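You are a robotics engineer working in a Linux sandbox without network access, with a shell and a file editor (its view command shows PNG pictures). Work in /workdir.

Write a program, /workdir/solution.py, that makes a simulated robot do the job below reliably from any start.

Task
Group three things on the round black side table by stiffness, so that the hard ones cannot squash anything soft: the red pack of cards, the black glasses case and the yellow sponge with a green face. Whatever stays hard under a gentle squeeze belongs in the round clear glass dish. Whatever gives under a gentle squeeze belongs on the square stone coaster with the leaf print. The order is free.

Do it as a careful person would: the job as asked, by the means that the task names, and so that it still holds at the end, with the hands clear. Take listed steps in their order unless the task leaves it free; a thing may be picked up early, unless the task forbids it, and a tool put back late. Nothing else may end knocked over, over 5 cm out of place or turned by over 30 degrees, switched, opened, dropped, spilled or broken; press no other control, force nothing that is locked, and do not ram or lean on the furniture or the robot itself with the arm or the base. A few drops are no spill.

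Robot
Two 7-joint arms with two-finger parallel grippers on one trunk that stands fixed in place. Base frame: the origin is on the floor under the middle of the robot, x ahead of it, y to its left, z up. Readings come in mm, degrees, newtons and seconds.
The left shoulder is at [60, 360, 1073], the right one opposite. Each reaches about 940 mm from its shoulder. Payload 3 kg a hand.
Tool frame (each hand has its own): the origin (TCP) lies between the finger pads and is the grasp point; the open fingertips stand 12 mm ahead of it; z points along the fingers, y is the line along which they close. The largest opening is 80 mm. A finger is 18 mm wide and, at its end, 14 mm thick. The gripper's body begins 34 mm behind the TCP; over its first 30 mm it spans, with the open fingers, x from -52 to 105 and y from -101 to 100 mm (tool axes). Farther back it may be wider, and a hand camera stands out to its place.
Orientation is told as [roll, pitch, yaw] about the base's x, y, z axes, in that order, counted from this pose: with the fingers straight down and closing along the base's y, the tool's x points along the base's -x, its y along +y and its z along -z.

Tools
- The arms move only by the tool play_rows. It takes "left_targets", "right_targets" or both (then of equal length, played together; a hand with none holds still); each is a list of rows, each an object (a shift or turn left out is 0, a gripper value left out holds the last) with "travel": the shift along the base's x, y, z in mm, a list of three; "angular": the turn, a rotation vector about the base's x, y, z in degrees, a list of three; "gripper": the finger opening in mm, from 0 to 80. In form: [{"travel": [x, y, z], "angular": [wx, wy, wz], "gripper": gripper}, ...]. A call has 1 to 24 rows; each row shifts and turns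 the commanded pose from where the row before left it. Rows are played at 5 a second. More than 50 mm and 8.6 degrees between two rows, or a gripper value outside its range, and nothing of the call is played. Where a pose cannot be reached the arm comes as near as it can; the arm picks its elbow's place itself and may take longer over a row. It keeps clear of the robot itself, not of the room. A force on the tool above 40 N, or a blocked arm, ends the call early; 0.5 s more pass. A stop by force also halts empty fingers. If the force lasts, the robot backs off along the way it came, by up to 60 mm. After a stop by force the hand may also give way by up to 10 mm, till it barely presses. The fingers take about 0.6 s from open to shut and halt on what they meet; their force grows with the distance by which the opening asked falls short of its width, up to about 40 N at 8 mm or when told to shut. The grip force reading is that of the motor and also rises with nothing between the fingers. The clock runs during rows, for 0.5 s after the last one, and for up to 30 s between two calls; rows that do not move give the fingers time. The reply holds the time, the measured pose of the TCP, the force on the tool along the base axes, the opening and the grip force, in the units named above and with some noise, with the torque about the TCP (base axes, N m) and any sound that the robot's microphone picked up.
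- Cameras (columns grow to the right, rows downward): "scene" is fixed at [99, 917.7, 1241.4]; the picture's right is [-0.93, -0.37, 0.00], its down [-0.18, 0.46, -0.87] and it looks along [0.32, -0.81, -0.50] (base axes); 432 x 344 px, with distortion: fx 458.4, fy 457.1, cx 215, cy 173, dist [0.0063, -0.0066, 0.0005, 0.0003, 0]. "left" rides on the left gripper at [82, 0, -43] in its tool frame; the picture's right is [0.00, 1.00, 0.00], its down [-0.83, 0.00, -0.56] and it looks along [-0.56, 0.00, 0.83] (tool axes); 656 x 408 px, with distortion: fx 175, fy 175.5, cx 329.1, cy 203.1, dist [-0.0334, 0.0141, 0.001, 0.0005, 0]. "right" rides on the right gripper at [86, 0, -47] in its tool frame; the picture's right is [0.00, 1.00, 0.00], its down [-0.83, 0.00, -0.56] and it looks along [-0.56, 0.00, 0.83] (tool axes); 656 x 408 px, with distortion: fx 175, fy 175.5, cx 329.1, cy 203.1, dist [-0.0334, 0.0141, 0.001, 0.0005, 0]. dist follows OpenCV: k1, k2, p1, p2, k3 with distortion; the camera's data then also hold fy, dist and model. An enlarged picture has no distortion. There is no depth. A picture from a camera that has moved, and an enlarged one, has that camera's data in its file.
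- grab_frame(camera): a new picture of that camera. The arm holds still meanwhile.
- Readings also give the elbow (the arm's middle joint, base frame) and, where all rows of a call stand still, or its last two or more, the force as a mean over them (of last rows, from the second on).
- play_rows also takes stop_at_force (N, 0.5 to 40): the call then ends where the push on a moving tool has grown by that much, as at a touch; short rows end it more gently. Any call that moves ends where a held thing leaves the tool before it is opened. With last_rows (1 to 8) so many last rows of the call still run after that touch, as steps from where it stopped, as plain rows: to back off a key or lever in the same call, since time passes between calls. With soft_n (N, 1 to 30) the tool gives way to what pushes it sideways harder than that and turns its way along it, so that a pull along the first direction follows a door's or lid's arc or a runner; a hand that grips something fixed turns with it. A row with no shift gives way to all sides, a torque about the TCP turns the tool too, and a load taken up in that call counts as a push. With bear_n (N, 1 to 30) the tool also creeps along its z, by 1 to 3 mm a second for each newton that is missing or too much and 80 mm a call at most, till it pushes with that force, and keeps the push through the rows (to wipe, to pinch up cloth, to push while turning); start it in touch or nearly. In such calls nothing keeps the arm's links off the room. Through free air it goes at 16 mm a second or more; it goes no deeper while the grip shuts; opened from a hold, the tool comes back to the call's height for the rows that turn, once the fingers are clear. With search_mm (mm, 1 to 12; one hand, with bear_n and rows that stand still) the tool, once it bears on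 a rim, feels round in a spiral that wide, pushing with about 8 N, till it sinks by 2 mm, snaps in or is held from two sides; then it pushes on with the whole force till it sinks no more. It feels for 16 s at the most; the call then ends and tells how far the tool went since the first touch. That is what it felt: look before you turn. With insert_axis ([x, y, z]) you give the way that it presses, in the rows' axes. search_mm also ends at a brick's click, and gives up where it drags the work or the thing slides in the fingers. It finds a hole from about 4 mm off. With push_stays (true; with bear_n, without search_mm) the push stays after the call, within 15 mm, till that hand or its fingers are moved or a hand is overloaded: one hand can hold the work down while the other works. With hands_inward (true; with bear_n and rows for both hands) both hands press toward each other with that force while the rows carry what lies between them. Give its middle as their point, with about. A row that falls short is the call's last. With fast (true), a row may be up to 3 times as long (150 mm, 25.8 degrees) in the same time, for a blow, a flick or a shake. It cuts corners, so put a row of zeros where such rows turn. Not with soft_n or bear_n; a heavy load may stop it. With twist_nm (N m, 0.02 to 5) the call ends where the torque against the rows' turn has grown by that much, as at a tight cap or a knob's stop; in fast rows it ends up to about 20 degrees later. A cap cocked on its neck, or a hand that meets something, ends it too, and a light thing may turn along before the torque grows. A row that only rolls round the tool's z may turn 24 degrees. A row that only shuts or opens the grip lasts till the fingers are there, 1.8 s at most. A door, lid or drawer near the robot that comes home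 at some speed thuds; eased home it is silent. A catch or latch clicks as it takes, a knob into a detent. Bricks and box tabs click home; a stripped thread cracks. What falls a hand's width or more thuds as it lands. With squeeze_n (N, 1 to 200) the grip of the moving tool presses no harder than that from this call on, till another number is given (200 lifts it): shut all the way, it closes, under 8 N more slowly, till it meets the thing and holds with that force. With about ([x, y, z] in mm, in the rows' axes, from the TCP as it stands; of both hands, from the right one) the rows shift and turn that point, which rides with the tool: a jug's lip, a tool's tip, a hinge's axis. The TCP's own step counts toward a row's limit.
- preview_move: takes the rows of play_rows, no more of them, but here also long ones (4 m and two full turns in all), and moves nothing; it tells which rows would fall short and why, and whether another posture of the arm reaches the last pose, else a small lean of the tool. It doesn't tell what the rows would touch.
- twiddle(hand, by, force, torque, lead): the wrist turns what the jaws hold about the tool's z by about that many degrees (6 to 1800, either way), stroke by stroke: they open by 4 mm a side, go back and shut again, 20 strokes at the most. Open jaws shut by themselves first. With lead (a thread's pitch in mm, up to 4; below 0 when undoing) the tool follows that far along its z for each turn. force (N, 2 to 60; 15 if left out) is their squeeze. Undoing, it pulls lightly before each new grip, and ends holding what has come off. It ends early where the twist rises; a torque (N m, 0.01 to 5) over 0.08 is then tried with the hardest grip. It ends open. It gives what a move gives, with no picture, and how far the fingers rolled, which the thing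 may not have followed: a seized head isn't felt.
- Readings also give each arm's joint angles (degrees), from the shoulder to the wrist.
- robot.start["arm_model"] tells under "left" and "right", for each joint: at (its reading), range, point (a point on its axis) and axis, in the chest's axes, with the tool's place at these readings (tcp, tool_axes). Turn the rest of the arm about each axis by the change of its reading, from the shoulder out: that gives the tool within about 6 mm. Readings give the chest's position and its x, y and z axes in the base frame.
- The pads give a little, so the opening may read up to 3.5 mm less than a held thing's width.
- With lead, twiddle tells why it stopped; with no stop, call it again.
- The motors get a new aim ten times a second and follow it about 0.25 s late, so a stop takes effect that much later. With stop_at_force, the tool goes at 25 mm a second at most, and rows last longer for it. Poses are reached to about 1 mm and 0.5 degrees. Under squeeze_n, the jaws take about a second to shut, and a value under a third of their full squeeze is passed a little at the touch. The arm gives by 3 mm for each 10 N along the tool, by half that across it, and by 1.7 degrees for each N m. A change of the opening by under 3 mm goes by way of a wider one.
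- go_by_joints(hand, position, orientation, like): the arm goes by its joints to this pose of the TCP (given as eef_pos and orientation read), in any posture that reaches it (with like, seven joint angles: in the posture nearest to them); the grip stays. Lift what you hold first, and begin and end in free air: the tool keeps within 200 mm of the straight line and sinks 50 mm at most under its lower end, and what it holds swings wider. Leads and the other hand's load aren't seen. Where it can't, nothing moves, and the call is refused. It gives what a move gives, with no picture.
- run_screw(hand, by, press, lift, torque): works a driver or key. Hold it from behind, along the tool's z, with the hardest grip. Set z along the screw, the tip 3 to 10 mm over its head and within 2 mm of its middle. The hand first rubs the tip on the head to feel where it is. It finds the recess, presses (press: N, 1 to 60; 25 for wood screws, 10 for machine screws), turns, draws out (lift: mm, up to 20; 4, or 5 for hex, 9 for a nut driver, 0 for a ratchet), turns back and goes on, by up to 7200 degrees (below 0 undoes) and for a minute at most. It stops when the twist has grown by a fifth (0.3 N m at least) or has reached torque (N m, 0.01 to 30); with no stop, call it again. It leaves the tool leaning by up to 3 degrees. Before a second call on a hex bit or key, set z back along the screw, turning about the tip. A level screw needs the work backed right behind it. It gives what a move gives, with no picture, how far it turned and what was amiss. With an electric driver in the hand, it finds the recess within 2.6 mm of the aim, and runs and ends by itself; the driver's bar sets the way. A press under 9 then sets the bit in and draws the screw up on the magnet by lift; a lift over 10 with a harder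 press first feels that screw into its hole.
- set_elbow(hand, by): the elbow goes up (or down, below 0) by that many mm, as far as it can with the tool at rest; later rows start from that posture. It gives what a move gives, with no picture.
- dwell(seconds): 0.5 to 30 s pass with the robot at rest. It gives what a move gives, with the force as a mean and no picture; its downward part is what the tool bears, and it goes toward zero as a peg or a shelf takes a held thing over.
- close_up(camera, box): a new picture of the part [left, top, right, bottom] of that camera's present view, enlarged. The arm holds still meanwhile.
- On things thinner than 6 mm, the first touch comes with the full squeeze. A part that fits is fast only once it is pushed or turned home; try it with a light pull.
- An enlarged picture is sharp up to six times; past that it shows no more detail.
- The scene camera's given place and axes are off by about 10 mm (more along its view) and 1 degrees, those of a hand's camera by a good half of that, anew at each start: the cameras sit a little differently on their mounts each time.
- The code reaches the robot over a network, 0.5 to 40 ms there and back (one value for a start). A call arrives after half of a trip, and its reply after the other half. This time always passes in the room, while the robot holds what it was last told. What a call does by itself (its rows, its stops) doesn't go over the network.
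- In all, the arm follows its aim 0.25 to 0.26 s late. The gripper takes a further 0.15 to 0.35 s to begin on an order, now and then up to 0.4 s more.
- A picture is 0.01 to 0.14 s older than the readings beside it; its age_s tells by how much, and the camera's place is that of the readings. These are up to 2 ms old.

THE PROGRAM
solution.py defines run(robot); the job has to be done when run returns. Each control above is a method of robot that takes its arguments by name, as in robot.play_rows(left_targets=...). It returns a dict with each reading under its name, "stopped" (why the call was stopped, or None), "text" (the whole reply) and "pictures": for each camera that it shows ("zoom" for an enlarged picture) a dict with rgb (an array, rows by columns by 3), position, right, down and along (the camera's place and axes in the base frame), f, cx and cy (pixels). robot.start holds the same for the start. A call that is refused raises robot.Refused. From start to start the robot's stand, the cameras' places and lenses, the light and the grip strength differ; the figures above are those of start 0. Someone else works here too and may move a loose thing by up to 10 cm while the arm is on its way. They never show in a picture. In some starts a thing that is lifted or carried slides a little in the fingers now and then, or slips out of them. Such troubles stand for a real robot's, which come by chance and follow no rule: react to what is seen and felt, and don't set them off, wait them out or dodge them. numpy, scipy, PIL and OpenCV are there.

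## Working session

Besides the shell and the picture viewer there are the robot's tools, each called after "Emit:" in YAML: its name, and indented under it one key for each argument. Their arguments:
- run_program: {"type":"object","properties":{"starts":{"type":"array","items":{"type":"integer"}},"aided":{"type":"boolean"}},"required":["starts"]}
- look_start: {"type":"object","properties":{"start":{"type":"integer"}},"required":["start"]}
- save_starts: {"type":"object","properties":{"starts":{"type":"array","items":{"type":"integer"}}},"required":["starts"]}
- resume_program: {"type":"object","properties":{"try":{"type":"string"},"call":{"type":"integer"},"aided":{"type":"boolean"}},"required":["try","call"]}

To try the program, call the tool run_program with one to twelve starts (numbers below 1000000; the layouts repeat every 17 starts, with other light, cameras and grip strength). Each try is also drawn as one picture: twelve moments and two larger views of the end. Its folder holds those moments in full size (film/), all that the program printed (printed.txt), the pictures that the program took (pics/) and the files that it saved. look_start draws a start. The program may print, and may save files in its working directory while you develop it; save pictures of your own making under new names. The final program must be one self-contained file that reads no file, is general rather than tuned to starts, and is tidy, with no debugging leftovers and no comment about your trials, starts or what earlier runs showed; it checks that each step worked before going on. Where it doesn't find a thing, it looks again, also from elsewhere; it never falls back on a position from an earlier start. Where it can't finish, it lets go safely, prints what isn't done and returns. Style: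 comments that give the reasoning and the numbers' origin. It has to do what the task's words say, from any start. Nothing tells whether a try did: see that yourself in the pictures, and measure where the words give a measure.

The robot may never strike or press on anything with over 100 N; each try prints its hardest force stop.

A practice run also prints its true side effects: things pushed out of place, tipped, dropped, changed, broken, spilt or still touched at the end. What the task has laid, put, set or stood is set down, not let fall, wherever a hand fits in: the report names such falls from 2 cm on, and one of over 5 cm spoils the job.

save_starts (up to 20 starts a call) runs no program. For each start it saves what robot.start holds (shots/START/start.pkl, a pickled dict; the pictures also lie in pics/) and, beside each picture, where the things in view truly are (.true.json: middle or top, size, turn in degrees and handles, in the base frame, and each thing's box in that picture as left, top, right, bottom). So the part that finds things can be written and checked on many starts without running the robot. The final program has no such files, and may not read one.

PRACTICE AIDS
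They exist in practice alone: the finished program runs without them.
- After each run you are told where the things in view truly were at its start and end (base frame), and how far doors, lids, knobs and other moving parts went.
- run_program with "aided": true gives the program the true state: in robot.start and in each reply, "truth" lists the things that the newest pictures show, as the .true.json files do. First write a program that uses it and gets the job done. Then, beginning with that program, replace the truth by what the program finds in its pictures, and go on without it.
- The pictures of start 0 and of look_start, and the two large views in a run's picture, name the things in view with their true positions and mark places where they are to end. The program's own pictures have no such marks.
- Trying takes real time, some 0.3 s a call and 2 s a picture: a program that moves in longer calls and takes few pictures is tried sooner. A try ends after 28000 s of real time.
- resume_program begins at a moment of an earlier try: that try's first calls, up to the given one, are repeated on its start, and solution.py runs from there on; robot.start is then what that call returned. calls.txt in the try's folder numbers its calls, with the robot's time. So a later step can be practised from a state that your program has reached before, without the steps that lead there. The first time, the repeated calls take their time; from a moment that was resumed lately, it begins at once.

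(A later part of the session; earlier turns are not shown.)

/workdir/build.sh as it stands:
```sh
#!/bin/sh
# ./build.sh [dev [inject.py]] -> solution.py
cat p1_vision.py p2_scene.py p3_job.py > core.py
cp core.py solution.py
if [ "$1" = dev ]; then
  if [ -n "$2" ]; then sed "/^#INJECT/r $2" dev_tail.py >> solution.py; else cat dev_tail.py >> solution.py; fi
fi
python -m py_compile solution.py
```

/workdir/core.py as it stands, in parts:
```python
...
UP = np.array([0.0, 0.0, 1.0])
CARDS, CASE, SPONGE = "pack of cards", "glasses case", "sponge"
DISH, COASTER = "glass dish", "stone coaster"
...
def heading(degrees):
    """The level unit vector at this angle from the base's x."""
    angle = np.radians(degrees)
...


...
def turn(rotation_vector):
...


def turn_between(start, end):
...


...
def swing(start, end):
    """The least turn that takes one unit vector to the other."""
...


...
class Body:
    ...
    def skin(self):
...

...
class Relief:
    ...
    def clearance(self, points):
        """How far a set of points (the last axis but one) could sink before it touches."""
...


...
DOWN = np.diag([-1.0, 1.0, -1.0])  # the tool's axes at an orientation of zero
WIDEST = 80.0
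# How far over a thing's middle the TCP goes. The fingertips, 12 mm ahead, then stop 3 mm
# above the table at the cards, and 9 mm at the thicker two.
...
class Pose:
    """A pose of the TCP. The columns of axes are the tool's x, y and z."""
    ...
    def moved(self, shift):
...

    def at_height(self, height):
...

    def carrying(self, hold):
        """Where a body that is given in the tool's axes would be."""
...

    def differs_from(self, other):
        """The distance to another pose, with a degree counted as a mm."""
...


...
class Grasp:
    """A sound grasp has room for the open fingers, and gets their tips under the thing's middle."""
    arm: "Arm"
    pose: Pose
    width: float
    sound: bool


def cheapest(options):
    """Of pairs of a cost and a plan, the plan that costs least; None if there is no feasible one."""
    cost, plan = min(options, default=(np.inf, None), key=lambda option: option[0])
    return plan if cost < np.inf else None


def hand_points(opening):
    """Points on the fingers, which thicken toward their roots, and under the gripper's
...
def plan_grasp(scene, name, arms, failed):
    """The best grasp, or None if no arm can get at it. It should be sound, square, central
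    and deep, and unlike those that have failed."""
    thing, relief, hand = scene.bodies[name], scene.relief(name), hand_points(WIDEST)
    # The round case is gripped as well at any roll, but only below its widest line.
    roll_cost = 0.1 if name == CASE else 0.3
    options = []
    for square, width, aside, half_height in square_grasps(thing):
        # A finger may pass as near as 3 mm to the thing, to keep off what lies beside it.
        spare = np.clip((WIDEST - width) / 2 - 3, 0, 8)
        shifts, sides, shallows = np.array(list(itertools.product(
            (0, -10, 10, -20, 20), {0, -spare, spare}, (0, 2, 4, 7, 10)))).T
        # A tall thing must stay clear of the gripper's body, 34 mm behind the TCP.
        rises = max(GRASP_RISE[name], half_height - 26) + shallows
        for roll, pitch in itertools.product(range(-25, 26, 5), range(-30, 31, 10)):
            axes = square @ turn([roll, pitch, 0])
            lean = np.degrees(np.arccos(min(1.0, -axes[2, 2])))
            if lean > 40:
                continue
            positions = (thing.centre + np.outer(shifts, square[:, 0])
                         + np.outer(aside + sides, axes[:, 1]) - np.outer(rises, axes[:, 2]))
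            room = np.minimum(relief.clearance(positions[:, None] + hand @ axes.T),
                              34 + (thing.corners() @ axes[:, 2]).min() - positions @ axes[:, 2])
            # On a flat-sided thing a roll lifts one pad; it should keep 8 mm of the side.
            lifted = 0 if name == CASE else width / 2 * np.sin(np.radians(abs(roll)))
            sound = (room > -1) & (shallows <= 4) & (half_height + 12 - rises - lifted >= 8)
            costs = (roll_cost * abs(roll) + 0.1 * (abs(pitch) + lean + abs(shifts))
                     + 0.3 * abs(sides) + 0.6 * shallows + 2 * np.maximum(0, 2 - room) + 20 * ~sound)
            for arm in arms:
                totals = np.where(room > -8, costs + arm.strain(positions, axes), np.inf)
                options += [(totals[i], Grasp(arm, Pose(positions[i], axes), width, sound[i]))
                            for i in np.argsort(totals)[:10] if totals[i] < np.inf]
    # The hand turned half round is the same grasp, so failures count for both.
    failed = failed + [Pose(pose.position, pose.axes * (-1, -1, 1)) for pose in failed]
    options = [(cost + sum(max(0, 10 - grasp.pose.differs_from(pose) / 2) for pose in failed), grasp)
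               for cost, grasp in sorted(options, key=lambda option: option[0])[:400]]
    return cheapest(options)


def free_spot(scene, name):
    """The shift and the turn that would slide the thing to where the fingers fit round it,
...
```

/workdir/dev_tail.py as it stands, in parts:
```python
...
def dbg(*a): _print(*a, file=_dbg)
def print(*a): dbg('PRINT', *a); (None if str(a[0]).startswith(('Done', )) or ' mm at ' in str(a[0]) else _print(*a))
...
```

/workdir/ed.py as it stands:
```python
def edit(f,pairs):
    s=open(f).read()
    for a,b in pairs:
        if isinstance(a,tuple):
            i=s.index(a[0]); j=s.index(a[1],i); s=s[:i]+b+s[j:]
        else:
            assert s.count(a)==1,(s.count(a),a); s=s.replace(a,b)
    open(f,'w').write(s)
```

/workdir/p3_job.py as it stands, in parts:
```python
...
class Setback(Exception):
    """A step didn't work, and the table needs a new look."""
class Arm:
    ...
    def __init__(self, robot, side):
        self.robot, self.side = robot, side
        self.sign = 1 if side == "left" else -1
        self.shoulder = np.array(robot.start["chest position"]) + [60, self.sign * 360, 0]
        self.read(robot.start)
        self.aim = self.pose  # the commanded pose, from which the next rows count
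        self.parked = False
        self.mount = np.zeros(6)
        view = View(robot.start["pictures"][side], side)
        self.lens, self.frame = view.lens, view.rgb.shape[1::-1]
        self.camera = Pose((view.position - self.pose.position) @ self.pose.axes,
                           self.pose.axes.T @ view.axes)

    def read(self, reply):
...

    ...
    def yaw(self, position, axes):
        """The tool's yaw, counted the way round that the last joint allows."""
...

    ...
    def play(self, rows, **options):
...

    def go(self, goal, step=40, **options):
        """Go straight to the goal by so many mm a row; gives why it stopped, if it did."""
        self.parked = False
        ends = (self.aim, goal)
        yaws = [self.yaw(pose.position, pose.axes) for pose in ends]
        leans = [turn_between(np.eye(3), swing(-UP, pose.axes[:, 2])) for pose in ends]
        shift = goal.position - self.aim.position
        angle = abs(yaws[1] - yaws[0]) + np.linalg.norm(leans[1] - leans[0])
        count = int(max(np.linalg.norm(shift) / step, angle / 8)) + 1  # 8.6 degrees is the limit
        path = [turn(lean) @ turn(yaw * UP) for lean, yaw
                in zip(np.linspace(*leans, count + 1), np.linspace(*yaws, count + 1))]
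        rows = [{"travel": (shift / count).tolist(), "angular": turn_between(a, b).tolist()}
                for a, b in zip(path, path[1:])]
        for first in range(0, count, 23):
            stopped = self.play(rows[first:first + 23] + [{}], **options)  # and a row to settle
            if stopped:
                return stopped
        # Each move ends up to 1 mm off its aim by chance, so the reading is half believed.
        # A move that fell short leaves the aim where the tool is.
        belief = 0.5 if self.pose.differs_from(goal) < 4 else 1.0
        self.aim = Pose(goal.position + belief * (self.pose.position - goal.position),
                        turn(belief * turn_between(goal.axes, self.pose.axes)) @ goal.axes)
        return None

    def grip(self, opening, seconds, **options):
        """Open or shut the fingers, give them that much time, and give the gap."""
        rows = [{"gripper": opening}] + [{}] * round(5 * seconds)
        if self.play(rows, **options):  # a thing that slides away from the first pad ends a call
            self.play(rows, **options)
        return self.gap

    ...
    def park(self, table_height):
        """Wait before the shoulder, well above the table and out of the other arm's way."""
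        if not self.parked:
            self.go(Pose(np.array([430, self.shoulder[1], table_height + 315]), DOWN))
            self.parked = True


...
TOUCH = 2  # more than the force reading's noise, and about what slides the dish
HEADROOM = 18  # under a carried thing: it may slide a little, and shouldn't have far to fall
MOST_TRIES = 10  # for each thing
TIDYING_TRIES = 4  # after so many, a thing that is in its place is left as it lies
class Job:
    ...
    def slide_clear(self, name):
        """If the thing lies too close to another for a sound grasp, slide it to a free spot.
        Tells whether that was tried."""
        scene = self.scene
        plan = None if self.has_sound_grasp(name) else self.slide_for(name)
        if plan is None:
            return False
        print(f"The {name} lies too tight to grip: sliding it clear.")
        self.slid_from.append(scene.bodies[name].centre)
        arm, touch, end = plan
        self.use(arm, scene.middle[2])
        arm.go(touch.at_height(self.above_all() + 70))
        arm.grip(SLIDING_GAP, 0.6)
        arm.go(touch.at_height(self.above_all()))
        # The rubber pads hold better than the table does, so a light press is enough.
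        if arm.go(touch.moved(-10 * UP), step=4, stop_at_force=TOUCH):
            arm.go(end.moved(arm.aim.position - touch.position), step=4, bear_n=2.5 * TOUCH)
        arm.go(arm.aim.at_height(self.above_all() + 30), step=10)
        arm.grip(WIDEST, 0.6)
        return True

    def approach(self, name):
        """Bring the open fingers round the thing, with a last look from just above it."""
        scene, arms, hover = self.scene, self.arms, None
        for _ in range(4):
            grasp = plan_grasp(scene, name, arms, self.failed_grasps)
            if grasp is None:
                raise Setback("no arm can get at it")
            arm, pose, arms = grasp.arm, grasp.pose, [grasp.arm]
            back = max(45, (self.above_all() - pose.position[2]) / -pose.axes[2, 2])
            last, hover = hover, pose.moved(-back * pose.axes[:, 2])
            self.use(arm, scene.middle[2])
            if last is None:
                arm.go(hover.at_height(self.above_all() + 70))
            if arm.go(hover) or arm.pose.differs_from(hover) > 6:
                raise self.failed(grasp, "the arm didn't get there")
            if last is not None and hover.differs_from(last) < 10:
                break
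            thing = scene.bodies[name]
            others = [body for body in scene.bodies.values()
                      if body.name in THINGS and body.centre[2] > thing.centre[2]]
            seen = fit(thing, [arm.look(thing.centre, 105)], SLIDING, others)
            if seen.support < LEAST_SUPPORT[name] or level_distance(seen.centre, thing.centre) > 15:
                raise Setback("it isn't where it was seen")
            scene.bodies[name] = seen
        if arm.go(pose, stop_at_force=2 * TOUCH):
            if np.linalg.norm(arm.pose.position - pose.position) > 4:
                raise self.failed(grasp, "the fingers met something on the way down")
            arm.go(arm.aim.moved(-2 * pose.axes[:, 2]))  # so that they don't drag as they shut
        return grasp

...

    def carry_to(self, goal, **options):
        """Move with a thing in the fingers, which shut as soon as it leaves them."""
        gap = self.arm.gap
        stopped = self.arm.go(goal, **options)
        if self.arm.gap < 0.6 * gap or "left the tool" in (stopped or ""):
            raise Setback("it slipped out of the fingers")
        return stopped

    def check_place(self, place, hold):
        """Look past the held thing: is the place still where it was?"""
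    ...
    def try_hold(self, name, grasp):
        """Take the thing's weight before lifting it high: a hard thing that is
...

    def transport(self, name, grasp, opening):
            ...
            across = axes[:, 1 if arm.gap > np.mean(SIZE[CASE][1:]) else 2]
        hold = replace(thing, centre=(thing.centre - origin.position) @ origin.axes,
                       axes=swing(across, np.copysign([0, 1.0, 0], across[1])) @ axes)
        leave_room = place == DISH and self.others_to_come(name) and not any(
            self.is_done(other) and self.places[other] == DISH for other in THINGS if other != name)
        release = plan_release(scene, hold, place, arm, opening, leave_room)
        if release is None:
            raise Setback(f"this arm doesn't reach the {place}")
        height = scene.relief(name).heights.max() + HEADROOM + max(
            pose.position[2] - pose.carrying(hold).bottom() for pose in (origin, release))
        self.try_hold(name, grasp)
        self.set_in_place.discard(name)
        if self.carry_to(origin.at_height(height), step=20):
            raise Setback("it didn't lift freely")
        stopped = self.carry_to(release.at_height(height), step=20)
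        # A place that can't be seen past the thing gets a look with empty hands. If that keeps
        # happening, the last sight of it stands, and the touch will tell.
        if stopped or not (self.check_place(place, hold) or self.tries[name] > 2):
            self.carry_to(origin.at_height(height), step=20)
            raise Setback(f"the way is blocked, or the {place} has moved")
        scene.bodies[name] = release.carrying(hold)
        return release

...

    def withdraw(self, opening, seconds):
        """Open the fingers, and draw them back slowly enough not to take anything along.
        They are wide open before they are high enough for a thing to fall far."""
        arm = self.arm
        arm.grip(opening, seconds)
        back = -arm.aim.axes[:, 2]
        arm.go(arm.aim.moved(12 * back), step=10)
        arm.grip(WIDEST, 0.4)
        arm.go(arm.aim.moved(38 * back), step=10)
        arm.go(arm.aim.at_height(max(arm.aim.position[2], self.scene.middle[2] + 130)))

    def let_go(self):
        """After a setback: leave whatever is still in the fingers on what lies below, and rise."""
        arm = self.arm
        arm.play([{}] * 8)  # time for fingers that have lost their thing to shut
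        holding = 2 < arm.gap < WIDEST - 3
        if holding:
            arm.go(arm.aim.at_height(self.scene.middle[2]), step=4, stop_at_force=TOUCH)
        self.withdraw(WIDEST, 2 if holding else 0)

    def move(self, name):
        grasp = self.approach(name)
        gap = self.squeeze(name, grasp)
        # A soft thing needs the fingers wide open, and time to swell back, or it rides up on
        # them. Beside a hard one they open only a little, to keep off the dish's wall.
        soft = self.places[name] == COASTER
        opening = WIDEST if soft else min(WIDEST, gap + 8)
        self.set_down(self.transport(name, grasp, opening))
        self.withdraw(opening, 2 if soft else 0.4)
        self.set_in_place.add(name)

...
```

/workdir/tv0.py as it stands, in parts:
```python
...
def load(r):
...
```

```bash
cd /workdir && ls runs | tail -15 && cat > tj0.py <<'E'
import pickle,sys,numpy as np
np.set_printoptions(linewidth=200,suppress=True,precision=0)
st,L=pickle.load(open(f'runs/{sys.argv[1]}/log.pkl','rb'))
last=None
for i,(n,tag,k,o) in enumerate(L):
    if n!='play_rows': continue
    h='left' if 'left_targets' in k else 'right'
    p=np.array(o[h+'_eef_pos'])
    if last is None or np.linalg.norm(p-last)>60:
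        print(i,tag[:12],h[0],p,np.array(o[h+'_orientation']),np.array(o[h+'_joint angles']))
        last=p
E
python tj0.py 023_start61 | head -60
```

```text
020_start53
021_start55
022_start45
023_start40
023_start51
023_start53
023_start55
023_start56
023_start57
023_start58
023_start59
023_start60
023_start61
023_start62
023_start63
0 survey l [548. 187. 848.] [0. 0. 0.] [ 17.  17.   3. 134.  -2.  29.  21.]
1 survey r [ 430. -360.  863.] [0. 0. 0.] [ 15.  -4. -15. 162.  -3.  22.   2.]
2 survey l [596.  36. 819.] [   3.   -2. -100.] [ 11.  36.  20. 112. -21.  32. -55.]
4 survey l [552.  -7. 817.] [ 4. -7. -9.] [ 40.  32.  -3. 116. -12.  29.  39.]
6 survey l [618. 155. 775.] [-4. 38. 78.] [ -7.  40.  22. 115.  48.  33.  47.]
8 survey l [660. -41. 783.] [ 5.  4. 71.] [36. 55. -4. 76. 10. 53. 98.]
9 survey l [660. -18. 685.] [ 5.  4. 71.] [34. 65. -3. 74. 11. 46. 95.]
11 survey r [ 430. -360.  863.] [0. 0. 0.] [ 15.  -4. -15. 162.  -3.  22.   2.]
12 survey l [431. 360. 861.] [ 0. -0.  0.] [  0.  -3.  -0. 162.  -0.  22.   0.]
13 survey r [597. -24. 815.] [ -3.  -2. 100.] [ 24.  35.   8. 111.  -7.  31. -63.]
17 survey r [ 619. -151.  776.] [  4.  38. -78.] [ 11.  38.   3. 113.  61.  42.  41.]
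19 survey r [653. -44. 785.] [ -5.   4. -71.] [ 41.  48. -16.  92.  22.  48.  85.]
20 survey r [650. -71. 684.] [ -5.   4. -71.] [ 37.  58. -13.  90.  25.  40.  81.]
22 approach spo r [ 427. -359.  848.] [0. 0. 0.] [ 16.  -1. -16. 162.  -1.  19.   0.]
23 approach spo l [540.  93. 678.] [   1.    1. -135.] [ 11.  48.  14. 118. -38.  17. -78.]
24 approach spo l [542.  93. 610.] [   1.    1. -136.] [ 14.  58.  10. 111. -40.  13. -77.]
34 transport sp l [532. -77. 619.] [  -0.    0. -164.] [ 22.  68.  22.  89. -42.  31. -96.]
42 look_over l [589.  85. 732.] [-22.   3.  -5.] [  2.  45.  22. 115.  19.  20.  -4.]
45 look_over l [540.  50. 770.] [-12.  -3.  38.] [ 40.  34.  -4. 128.  22.   7.  53.]
47 look_over l [651.  -6. 762.] [16.  8. 44.] [ 38.  62. -11.  66.  14.  71.  67.]
49 approach pac l [431. 362. 851.] [0. 0. 0.] [ 19.  -2. -20. 161.  -2.  20.   1.]
50 approach pac r [654. -91. 677.] [-0.  0. 45.] [ 24.  56.   1.  96.  -1.  29. -20.]
51 approach pac r [654. -96. 610.] [ 0.  0. 45.] [ 23.  66.   1.  89.  -2.  26. -20.]
61 transport pa r [602.  40. 624.] [-12.  -1.  78.] [ 40.  65.  -4.  90. -16.  17. -24.]
69 withdraw r [593.  41. 704.] [-12.  -1.  78.] [ 41.  53.  -4. 100. -14.  20. -26.]
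71 look_over r [ 428. -359.  848.] [ 0. -0.  0.] [ 19.  -1. -19. 162.  -0.  19.   0.]
72 look_over l [603. 128. 747.] [-19.  20.  34.] [ 20.  40.  -0. 113.  54.  34.  10.]
74 look_over l [541.  53. 768.] [-12.  -3.  38.] [ 51.  35. -13. 125.  42.  11.  38.]
76 look_over l [651.  -4. 762.] [16.  8. 43.] [ 45.  64. -22.  65.  24.  73.  62.]
78 approach pac l [530. 105. 679.] [  -5.    0. -118.] [ 25.  45.   3. 119.  -7.  21. -85.]
79 approach pac l [530. 104. 609.] [  -5.    0. -118.] [ 25.  56.   2. 113.  -8.  17. -84.]
87 look_over l [599. 125. 746.] [-20.  17.  28.] [ 18.  40.   3. 114.  50.  32.   6.]
90 look_over l [541.  48. 769.] [-12.  -3.  38.] [ 50.  35. -12. 125.  39.  10.  40.]
92 look_over l [650.  -1. 764.] [16.  8. 44.] [ 44.  63. -21.  67.  23.  72.  62.]
94 approach pac l [553.  90. 680.] [  -0.    0. -108.] [ 24.  46.   3. 117.  -8.  17. -73.]
95 approach pac l [553.  90. 609.] [   0.   -0. -108.] [ 26.  58.   2. 110.  -7.  12. -74.]
113 look_over l [600. 127. 750.] [-19.  20.  34.] [ 11.  40.   9. 114.  45.  31.  15.]
115 look_over l [542.  49. 769.] [-12.  -3.  38.] [ 46.  34.  -9. 126.  33.   9.  46.]
117 look_over l [650.  -1. 762.] [16.  8. 44.] [ 42.  62. -17.  67.  20.  71.  64.]
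119 approach gla l [709.  42. 679.] [   5.    0. -105.] [ 21.  65.   6.  78. -11.  33. -73.]
120 approach gla l [708.  44. 609.] [   5.   -0. -105.] [ 22.  76.   5.  69. -11.  31. -73.]
130 transport gl l [571.  84. 616.] [  7.   0. -94.] [ 30.  58.  -2. 110.  -9.   6. -57.]
138 withdraw l [565.  86. 696.] [  7.   0. -94.] [ 30.  45.  -2. 119. -10.  10. -56.]
140 look_over l [602. 129. 748.] [-19.  20.  34.] [ 11.  40.   9. 114.  45.  31.  14.]
142 look_over l [540.  49. 768.] [-12.  -3.  38.] [ 47.  35.  -9. 126.  33.   9.  45.]
144 look_over l [651.  -1. 763.] [16.  8. 44.] [ 42.  62. -17.  66.  20.  72.  64.]
146 approach gla l [498.  88. 700.] [ 20.  -2. -87.] [ 56.  45. -23. 135. -18. -14. -28.]
147 approach gla l [501.  89. 626.] [ 20.  -2. -87.] [ 55.  58. -21. 126. -15. -19. -26.]
157 look_over l [603. 129. 750.] [-19.  20.  34.] [ -7.  44.  27. 116.  23.  24.  28.]
159 look_over l [544.  52. 768.] [-12.  -3.  38.] [ 36.  34.  -2. 127.  13.   7.  60.]
161 look_over l [650.  -2. 761.] [16.  8. 44.] [34. 61. -6. 66.  9. 70. 69.]
163 approach gla l [504.  98. 696.] [ 15. -11. -91.] [ 34.  44. -10. 133. -32. -18. -29.]
164 approach gla l [506.  96. 626.] [ 15. -11. -91.] [ 37.  57. -12. 125. -28. -23. -30.]
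182 look_over l [603. 131. 750.] [-19.  20.  34.] [-10.  44.  29. 117.  18.  24.  32.]
184 look_over l [542.  54. 769.] [-12.  -3.  38.] [ 33.  33.   0. 128.   9.   6.  62.]
186 look_over l [649.  -6. 761.] [16.  8. 44.] [33. 62. -3. 66.  7. 71. 70.]
188 look_over l [427. 359. 853.] [-0. -0. -0.] [  9.  -2.  -9. 162.  -0.  20.   0.]
```

View /workdir/start0/pics/000_scene.png

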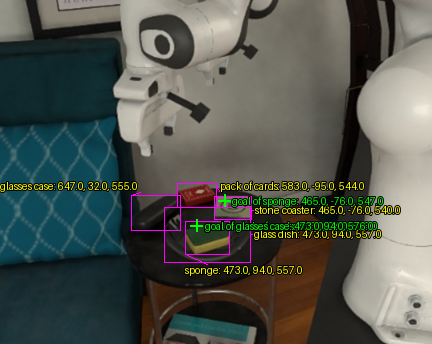

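```bash
cd /workdir; ls runs/023_start61 runs/023_start61/film | head -40
```

```text
runs/023_start61:
calls.txt
dbg.txt
film
film.png
log.pkl
pics
printed.txt
solution.py

runs/023_start61/film:
00_0s.png
01_20s.png
02_61s.png
03_76s.png
04_94s.png
05_120s.png
06_150s.png
07_179s.png
08_213s.png
09_251s.png
10_327s.png
11_364s.png
```

View /workdir/start0/pics/000_right.png

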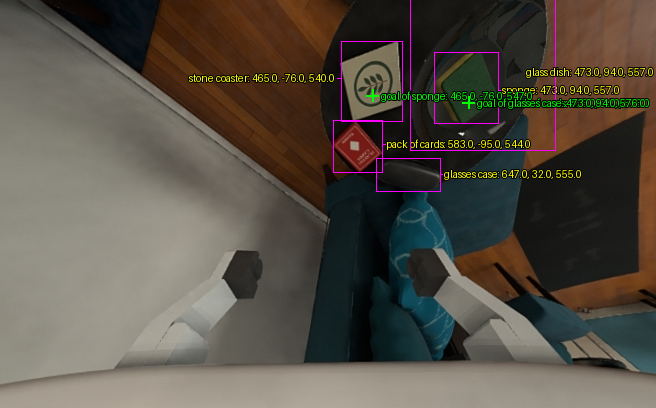

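```bash
cd /workdir && cat > tj1.py <<'E'
import json,numpy as np,cv2
j=json.load(open('start0/pics/000_right.json')); print({k:j[k] for k in j if k!='things'})
K=np.array([[j['f'],0,j['cx']],[0,j['fy'],j['cy']],[0,0,1]]);A=np.column_stack([j['right'],j['down'],j['along']]);P=np.array(j['position'])
pts=[]
for px in [(125,48),(200,118),(320,220)]:
    u=cv2.undistortPoints(np.array([[px]],float),K,np.array(j['dist']))[0,0]; r=A@np.r_[u,1]; q=P-r*P[2]/r[2]; pts.append(q); print(px,q.round())
d=pts[2]-pts[0]; d/=np.linalg.norm(d); n=np.array([-d[1],d[0],0])
for p in [(430,-360,0),(560,-360,0),(560,-330,0),(600,-200,0)]: print(p,round((np.array(p)-pts[0])@n))
E
python tj1.py
```

```text
{'position': [450.2, -158.2, 936.0], 'right': [-0.0, 1.0, 0.0002], 'down': [0.8261, -0.0001, 0.5636], 'along': [0.5636, 0.0002, -0.8261], 'f': 175.0, 'cx': 329.1, 'cy': 203.1, 'fy': 175.5, 'dist': [-0.0334, 0.0141, 0.001, 0.0005, 0], 'model': 'radial', 'age_s': 0.095}
(125, 48) [ 327. -987.    0.]
(200, 118) [ 581. -795.    0.]
(320, 220) [1230. -221.    0.]
(430, -360, 0) 412
(560, -360, 0) 327
(560, -330, 0) 350
(600, -200, 0) 424
```

```bash
cd /workdir && cp p2_scene.py p2_scene.bak && cp p3_job.py p3_job.bak && cat > e1.py <<'E'
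from ed import edit
edit('p3_job.py',[
(('    def go(self, goal, step=40','        for first in range(0, count, 23):'),
'''    def way(self, start, goal, step):
        """The poses on the straight way to the goal, at most so many mm apart."""
        ends = (start, goal)
        yaws = [self.yaw(pose.position, pose.axes) for pose in ends]
        leans = [turn_between(np.eye(3), swing(-UP, pose.axes[:, 2])) for pose in ends]
        length = np.linalg.norm(goal.position - start.position)
        angle = abs(yaws[1] - yaws[0]) + np.linalg.norm(leans[1] - leans[0])
        count = int(max(length / step, angle / 8)) + 2  # a row may turn by 8.6 degrees
        return [Pose(position, turn(lean) @ turn(yaw * UP) @ DOWN) for position, lean, yaw
                in zip(np.linspace(start.position, goal.position, count),
                       np.linspace(*leans, count), np.linspace(*yaws, count))]

    def go(self, *goals, step=40, **options):
        """Go straight from goal to goal by so many mm a row; gives why it stopped, if it did."""
        self.parked = False
        poses = [self.aim]
        for goal in goals:
            poses += self.way(poses[-1], goal, step)[1:]
        rows = [{"travel": (b.position - a.position).tolist(),
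                 "angular": turn_between(a.axes, b.axes).tolist()}
                for a, b in zip(poses, poses[1:])]
'''),
('for first in range(0, count, 23):','for first in range(0, len(rows), 23):'),
('''        belief = 0.5 if self.pose.differs_from(goal) < 4 else 1.0
''','''        goal = goals[-1]
        belief = 0.5 if self.pose.differs_from(goal) < 4 else 1.0
'''),
('''        self.parked = False
        self.mount = np.zeros(6)''','''        self.parked, self.shut = False, False
        self.mount = np.zeros(6)'''),
('''        rows = [{"gripper": opening}] + [{}] * round(5 * seconds)
''','''        self.shut = opening == 0
        rows = [{"gripper": opening}] + [{}] * round(5 * seconds)
'''),
('''        """Wait before the shoulder, well above the table and out of the other arm's way."""
        if not self.parked:
            self.go(Pose(np.array([430, self.shoulder[1], table_height + 315]), DOWN))
''','''        """Wait well above the table and out of the other arm's way, 500 mm before the shoulder.
        Any nearer, the first and third joints come into line and the posture strays."""
        if not self.parked:
            self.go(Pose(self.shoulder + [500, 0, 0], DOWN).at_height(table_height + 315))
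'''),
('''HEADROOM = 18  # under a carried thing: it may slide a little, and shouldn't have far to fall
''',''),
('''        if arm.go(pose, stop_at_force=2 * TOUCH):
''','''        if grasp.opening < WIDEST:
            arm.grip(grasp.opening, 0.6)
        if arm.go(pose, stop_at_force=2 * TOUCH):
'''),
(('    def carry_to(self, goal','        if self.arm.gap < 0.6 * gap or'),
'''    def carry_to(self, *goals, **options):
        """Move with a thing in the fingers, which shut as soon as it leaves them."""
        gap = self.arm.gap
        stopped = self.arm.go(*goals, **options)
'''),
(('        height = scene.relief(name).heights.max()','        scene.bodies[name] = release.carrying(hold)'),
'''        lifted, crest, descent = plan_carry(scene, hold, arm.way(origin, release, 10), arm.gap)
        self.try_hold(name, grasp)
        self.set_in_place.discard(name)
        if self.carry_to(lifted, step=20):
            raise Setback("it didn't lift freely")
        blocked = self.carry_to(crest, step=20)
        if not blocked and self.carry_to(*descent, stop_at_force=TOUCH):
            # It has sagged in the fingers and brushes something: come from straight above.
            self.carry_to(*(pose.at_height(crest.position[2]) for pose in (arm.aim, release)),
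                          step=10)
        # A place that can't be seen past the thing gets a look with empty hands. If that keeps
        # happening, the last sight of it stands, and the touch will tell.
        if blocked or not (self.check_place(place, hold) or self.tries[name] > 2):
            self.carry_to(arm.aim.at_height(crest.position[2]), lifted, step=10)
            raise Setback(f"the way is blocked, or the {place} has moved")
'''),
(('    def withdraw(self','    def move(self'),
'''    def withdraw(self, opening, seconds):
        """Open the fingers, and draw them back slowly enough not to take anything along.
        They are well open before they are high enough for a thing to fall far."""
        arm = self.arm
        arm.grip(opening, seconds)
        back = -arm.aim.axes[:, 2]
        arm.go(arm.aim.moved(12 * back), step=10)
        if opening < WIDEST:
            arm.grip(min(WIDEST, opening + SPARE_OPENING / 2), 0.4)
        arm.go(arm.aim.moved(38 * back), step=10)
        arm.go(arm.aim.at_height(max(arm.aim.position[2], self.scene.middle[2] + 130)))
        if arm.gap < WIDEST - 1:
            arm.grip(WIDEST, 0.4)

    def let_go(self):
        """After a setback: leave whatever is still in the fingers on what lies below, and rise."""
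        arm = self.arm
        arm.play([{}] * 8)  # time for fingers that have lost their thing to shut
        if arm.shut and arm.gap > 2:
            arm.go(arm.aim.at_height(self.scene.middle[2]), step=4, stop_at_force=TOUCH)
            self.withdraw(min(WIDEST, arm.gap + SPARE_OPENING), 2)
        else:
            self.withdraw(np.clip(arm.gap, 0, WIDEST), 0)

'''),
])
edit('p2_scene.py',[
(('# How far over a thing\'s middle','SLIDING_GAP'),
'''SPARE_OPENING = 26.0  # round a narrow thing; opened any wider, the fingers may catch something else
# How far over a thing's middle the TCP goes. The fingertips, 12 mm ahead, then stop
# 3 mm above the table at the cards, and 9 mm above it at the two thicker things.
GRASP_RISE = {CARDS: 6, SPONGE: 4, CASE: 1}
HEADROOM = 18  # under a carried thing: it may slide a little, and shouldn't have far to fall
'''),
('''    width: float
    sound: bool''','''    width: float
    opening: float
    sound: bool'''),
('''    thing, relief, hand = scene.bodies[name], scene.relief(name), hand_points(WIDEST)
''','''    thing, relief = scene.bodies[name], scene.relief(name)
'''),
('''        # A finger may pass as near as 3 mm to the thing, to keep off what lies beside it.
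        spare = np.clip((WIDEST - width) / 2 - 3, 0, 8)
''','''        # The fingers need room all the way from open to shut, or they pinch the dish's wall.
        opening = min(WIDEST, width + SPARE_OPENING)
        hand = np.unique(np.vstack([hand_points(opening), hand_points(width)]), axis=0)
        # A finger may pass as near as 3 mm to the thing, to keep off what lies beside it.
        spare = np.clip((opening - width) / 2 - 3, 0, 8)
'''),
('''                     + 0.3 * abs(sides) + 0.6 * shallows + 2 * np.maximum(0, 2 - room) + 20 * ~sound)
''','''                     + 0.3 * abs(sides) + 0.6 * shallows + 2 * np.maximum(0, 2 - room)
                     + 20 * ~sound)
'''),
('''                options += [(totals[i], Grasp(arm, Pose(positions[i], axes), width, sound[i]))
''','''                options += [(totals[i],
                             Grasp(arm, Pose(positions[i], axes), width, opening, sound[i]))
'''),
('''    options = [(cost + sum(max(0, 10 - grasp.pose.differs_from(pose) / 2) for pose in failed), grasp)
               for cost, grasp in sorted(options, key=lambda option: option[0])[:400]]
    return cheapest(options)
''','''    return cheapest(
        [(cost + sum(max(0, 10 - grasp.pose.differs_from(pose) / 2) for pose in failed), grasp)
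         for cost, grasp in sorted(options, key=lambda option: option[0])[:400]])
'''),
('''    """Of pairs of a cost and a plan, the plan that costs least; None if there is no feasible one."""''',
 '''    """Of pairs of a cost and a plan, the plan that costs least; None if none is feasible."""'''),
('''    """A sound grasp has room for the open fingers, and gets their tips under the thing's middle."""''',
 '''    """A sound grasp has room for the fingers, and gets their tips under the thing's middle."""'''),
])
open('p2_scene.py','a').write('''

def plan_carry(scene, hold, way, gap):
    """Raise each pose of the way just enough to clear what still lies ahead, so that the thing
    never has far to fall, not even over the dish's floor. Gives the first pose, the last one
    of the same height, and the poses from there down to just above the place."""
    relief, hand = scene.relief(hold.name, 3), hand_points(gap)
    # The fingers can't sag as the thing may, so they need less room.
    rises = [max(HEADROOM - relief.clearance(pose.carrying(hold).skin()),
                 HEADROOM / 3 - relief.clearance(pose.position + hand @ pose.axes.T))
             for pose in way]
    rises[-1] = max(rises[-1], 30)  # from here the camera sees the place past the thing
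    heights = [pose.position[2] + rise for pose, rise in zip(way, rises)]
    heights = np.maximum.accumulate(heights[::-1])[::-1]
    poses = [pose.at_height(height) for pose, height in zip(way, heights)]
    crest = (heights == heights[0]).sum() - 1
    return poses[0], poses[crest], poses[crest:]
''')
E
python e1.py && cat > inject.py <<'E'
_rng = [None]
def _r(job):
    if _rng[0] is None: _rng[0] = np.random.default_rng(int(job.robot.start['pictures']['left']['rgb'].sum()))
    return _rng[0]
_pc, _n, _plan = plan_carry, [0], [None]
def plan_carry(scene, hold, way, gap):
    _plan[0] = _pc(scene, hold, way, gap); return _plan[0]
_ct = Job.carry_to
def _carry(s, *goals, **o):
    r = _r(s); a = s.arm
    if _plan[0] and goals[0] is _plan[0][1] and o.get('step') == 20:
        lifted, crest, descent = _plan[0]; _plan[0] = None
        way = a.way(lifted, crest, 10) + descent[1:]
        if _n[0] < 3 and len(way) > 4 and r.random() < DROP and a.gap > 55:
            _n[0] += 1; f = r.uniform(0.1, 1)
            a.go(*way[1:int(f * len(way)) + 2], step=20)
            dbg('INJECT drop at', round(f, 2)); a.grip(80, 1.5); a.go(a.aim.moved(30 * UP)); a.grip(0, .4, squeeze_n=25); raise Setback('test drop')
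    return _ct(s, *goals, **o)
Job.carry_to = _carry
_mv, _m = Job.move, [0]
def _move(s, name):
    r = _r(s)
    if _m[0] < 2 and r.random() < SHIFT:
        _m[0] += 1; n = r.choice([name, name, COASTER if name == SPONGE else DISH]); b = s.scene.bodies[n]; d = r.uniform(10, 100) * heading(r.uniform(0, 360))
        s.scene.bodies[n] = replace(b, centre=b.centre + d, axes=turn(r.uniform(-20, 20) * UP) @ b.axes); dbg('INJECT shift', n, d)
    return _mv(s, name)
Job.move = _move
DROP, SHIFT = 0.6, 0.15
E
python - <<'E'
s=open('/workdir/dev_tail.py').read()
s=s.replace("#INJECT","""_pc0 = plan_carry
def plan_carry(scene, hold, way, gap):
    r = _pc0(scene, hold, way, gap); rel = scene.relief(hold.name, 0)
    poses = [p.at_height(r[0].position[2]) for p in way[:len(way) - len(r[2])]] + r[2]
    dbg('CARRY z', np.array([p.position[2] for p in poses]).round().astype(int), 'fall', np.array([rel.clearance(p.carrying(hold).skin()) for p in poses]).round().astype(int))
    return r
#INJECT""")
open('/workdir/dev_tail.py','w').write(s)
E
./build.sh dev && awk 'length>100' core.py
```

```text
(no output)
```

Emit:
run_program:
  starts: [0,1,2,14]
  aided: true

```text
start 0: the program ran to its end; ended at 350 s after 178 calls; force stops 0; side effects: none; picture: runs/024_start0/film.png
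truly, at the start (base frame, mm): sponge middle [473.0, 94.0, 557.0]; stone coaster middle [465.0, -76.0, 540.0], turned -163.0 degrees; pack of cards middle [583.0, -95.0, 544.0], turned -45.0 degrees; glass dish middle [473.0, 94.0, 557.0], turned -160.0 degrees; glasses case middle [647.0, 32.0, 555.0], turned -105.0 degrees
truly, at the end (base frame, mm): sponge middle [466.0, -75.0, 561.0]; stone coaster middle [465.0, -76.0, 540.0], turned -163.0 degrees; pack of cards middle [497.0, 73.0, 556.0], turned -41.0 degrees; glass dish middle [471.0, 93.0, 557.0], turned -160.0 degrees; glasses case middle [445.0, 104.0, 573.0], turned 48.0 degrees
The glasses case needs another try: it slipped out of the fingers.
The glasses case needs another try: it slipped out of the fingers.
The glasses case needs another try: it slipped out of the fingers.

start 1: the program ran to its end; ended at 207 s after 102 calls; force stops 0; side effects: none; picture: runs/024_start1/film.png
truly, at the start (base frame, mm): sponge middle [508.0, 129.0, 557.0]; stone coaster middle [500.0, -40.0, 540.0], turned -163.0 degrees; pack of cards middle [619.0, -60.0, 544.0], turned -45.0 degrees; glass dish middle [508.0, 129.0, 557.0], turned -160.0 degrees; glasses case middle [682.0, 67.0, 555.0], turned -105.0 degrees
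truly, at the end (base frame, mm): sponge middle [500.0, -41.0, 561.0]; stone coaster middle [500.0, -40.0, 540.0], turned -163.0 degrees; pack of cards middle [478.0, 142.0, 556.0], turned -20.0 degrees; glass dish middle [508.0, 129.0, 557.0], turned -160.0 degrees; glasses case middle [532.0, 121.0, 570.0], turned -110.0 degrees

start 2: the program ran to its end; ended at 274 s after 133 calls; force stops 0; side effects: none; picture: runs/024_start2/film.png
truly, at the start (base frame, mm): sponge middle [544.0, 94.0, 557.0]; stone coaster middle [535.0, -76.0, 540.0], turned -163.0 degrees; pack of cards middle [654.0, -95.0, 544.0], turned -45.0 degrees; glass dish middle [544.0, 94.0, 557.0], turned -160.0 degrees; glasses case middle [718.0, 32.0, 555.0], turned -105.0 degrees
truly, at the end (base frame, mm): sponge middle [535.0, -75.0, 561.0]; stone coaster middle [535.0, -76.0, 540.0], turned -163.0 degrees; pack of cards middle [516.0, 116.0, 558.0], turned -40.0 degrees; glass dish middle [545.0, 94.0, 557.0], turned -160.0 degrees; glasses case middle [560.0, 84.0, 569.0], turned -130.0 degrees
The sponge needs another try: the way is blocked, or the stone coaster has moved.

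start 14: the program ran to its end; ended at 329 s after 164 calls; force stops 0; side effects: none; picture: runs/024_start14/film.png
truly, at the start (base frame, mm): sponge middle [544.0, 94.0, 557.0]; stone coaster middle [535.0, -76.0, 540.0], turned -163.0 degrees; pack of cards middle [654.0, -95.0, 544.0], turned -45.0 degrees; glass dish middle [544.0, 94.0, 557.0], turned -160.0 degrees; glasses case middle [718.0, 32.0, 555.0], turned -105.0 degrees
truly, at the end (base frame, mm): sponge middle [536.0, -75.0, 561.0]; stone coaster middle [535.0, -76.0, 540.0], turned -163.0 degrees; pack of cards middle [518.0, 111.0, 556.0], turned -30.0 degrees; glass dish middle [545.0, 94.0, 557.0], turned -160.0 degrees; glasses case middle [564.0, 84.0, 570.0], turned -121.0 degrees
The pack of cards needs another try: the way is blocked, or the glass dish has moved.
The pack of cards needs another try: the way is blocked, or the glass dish has moved.
```

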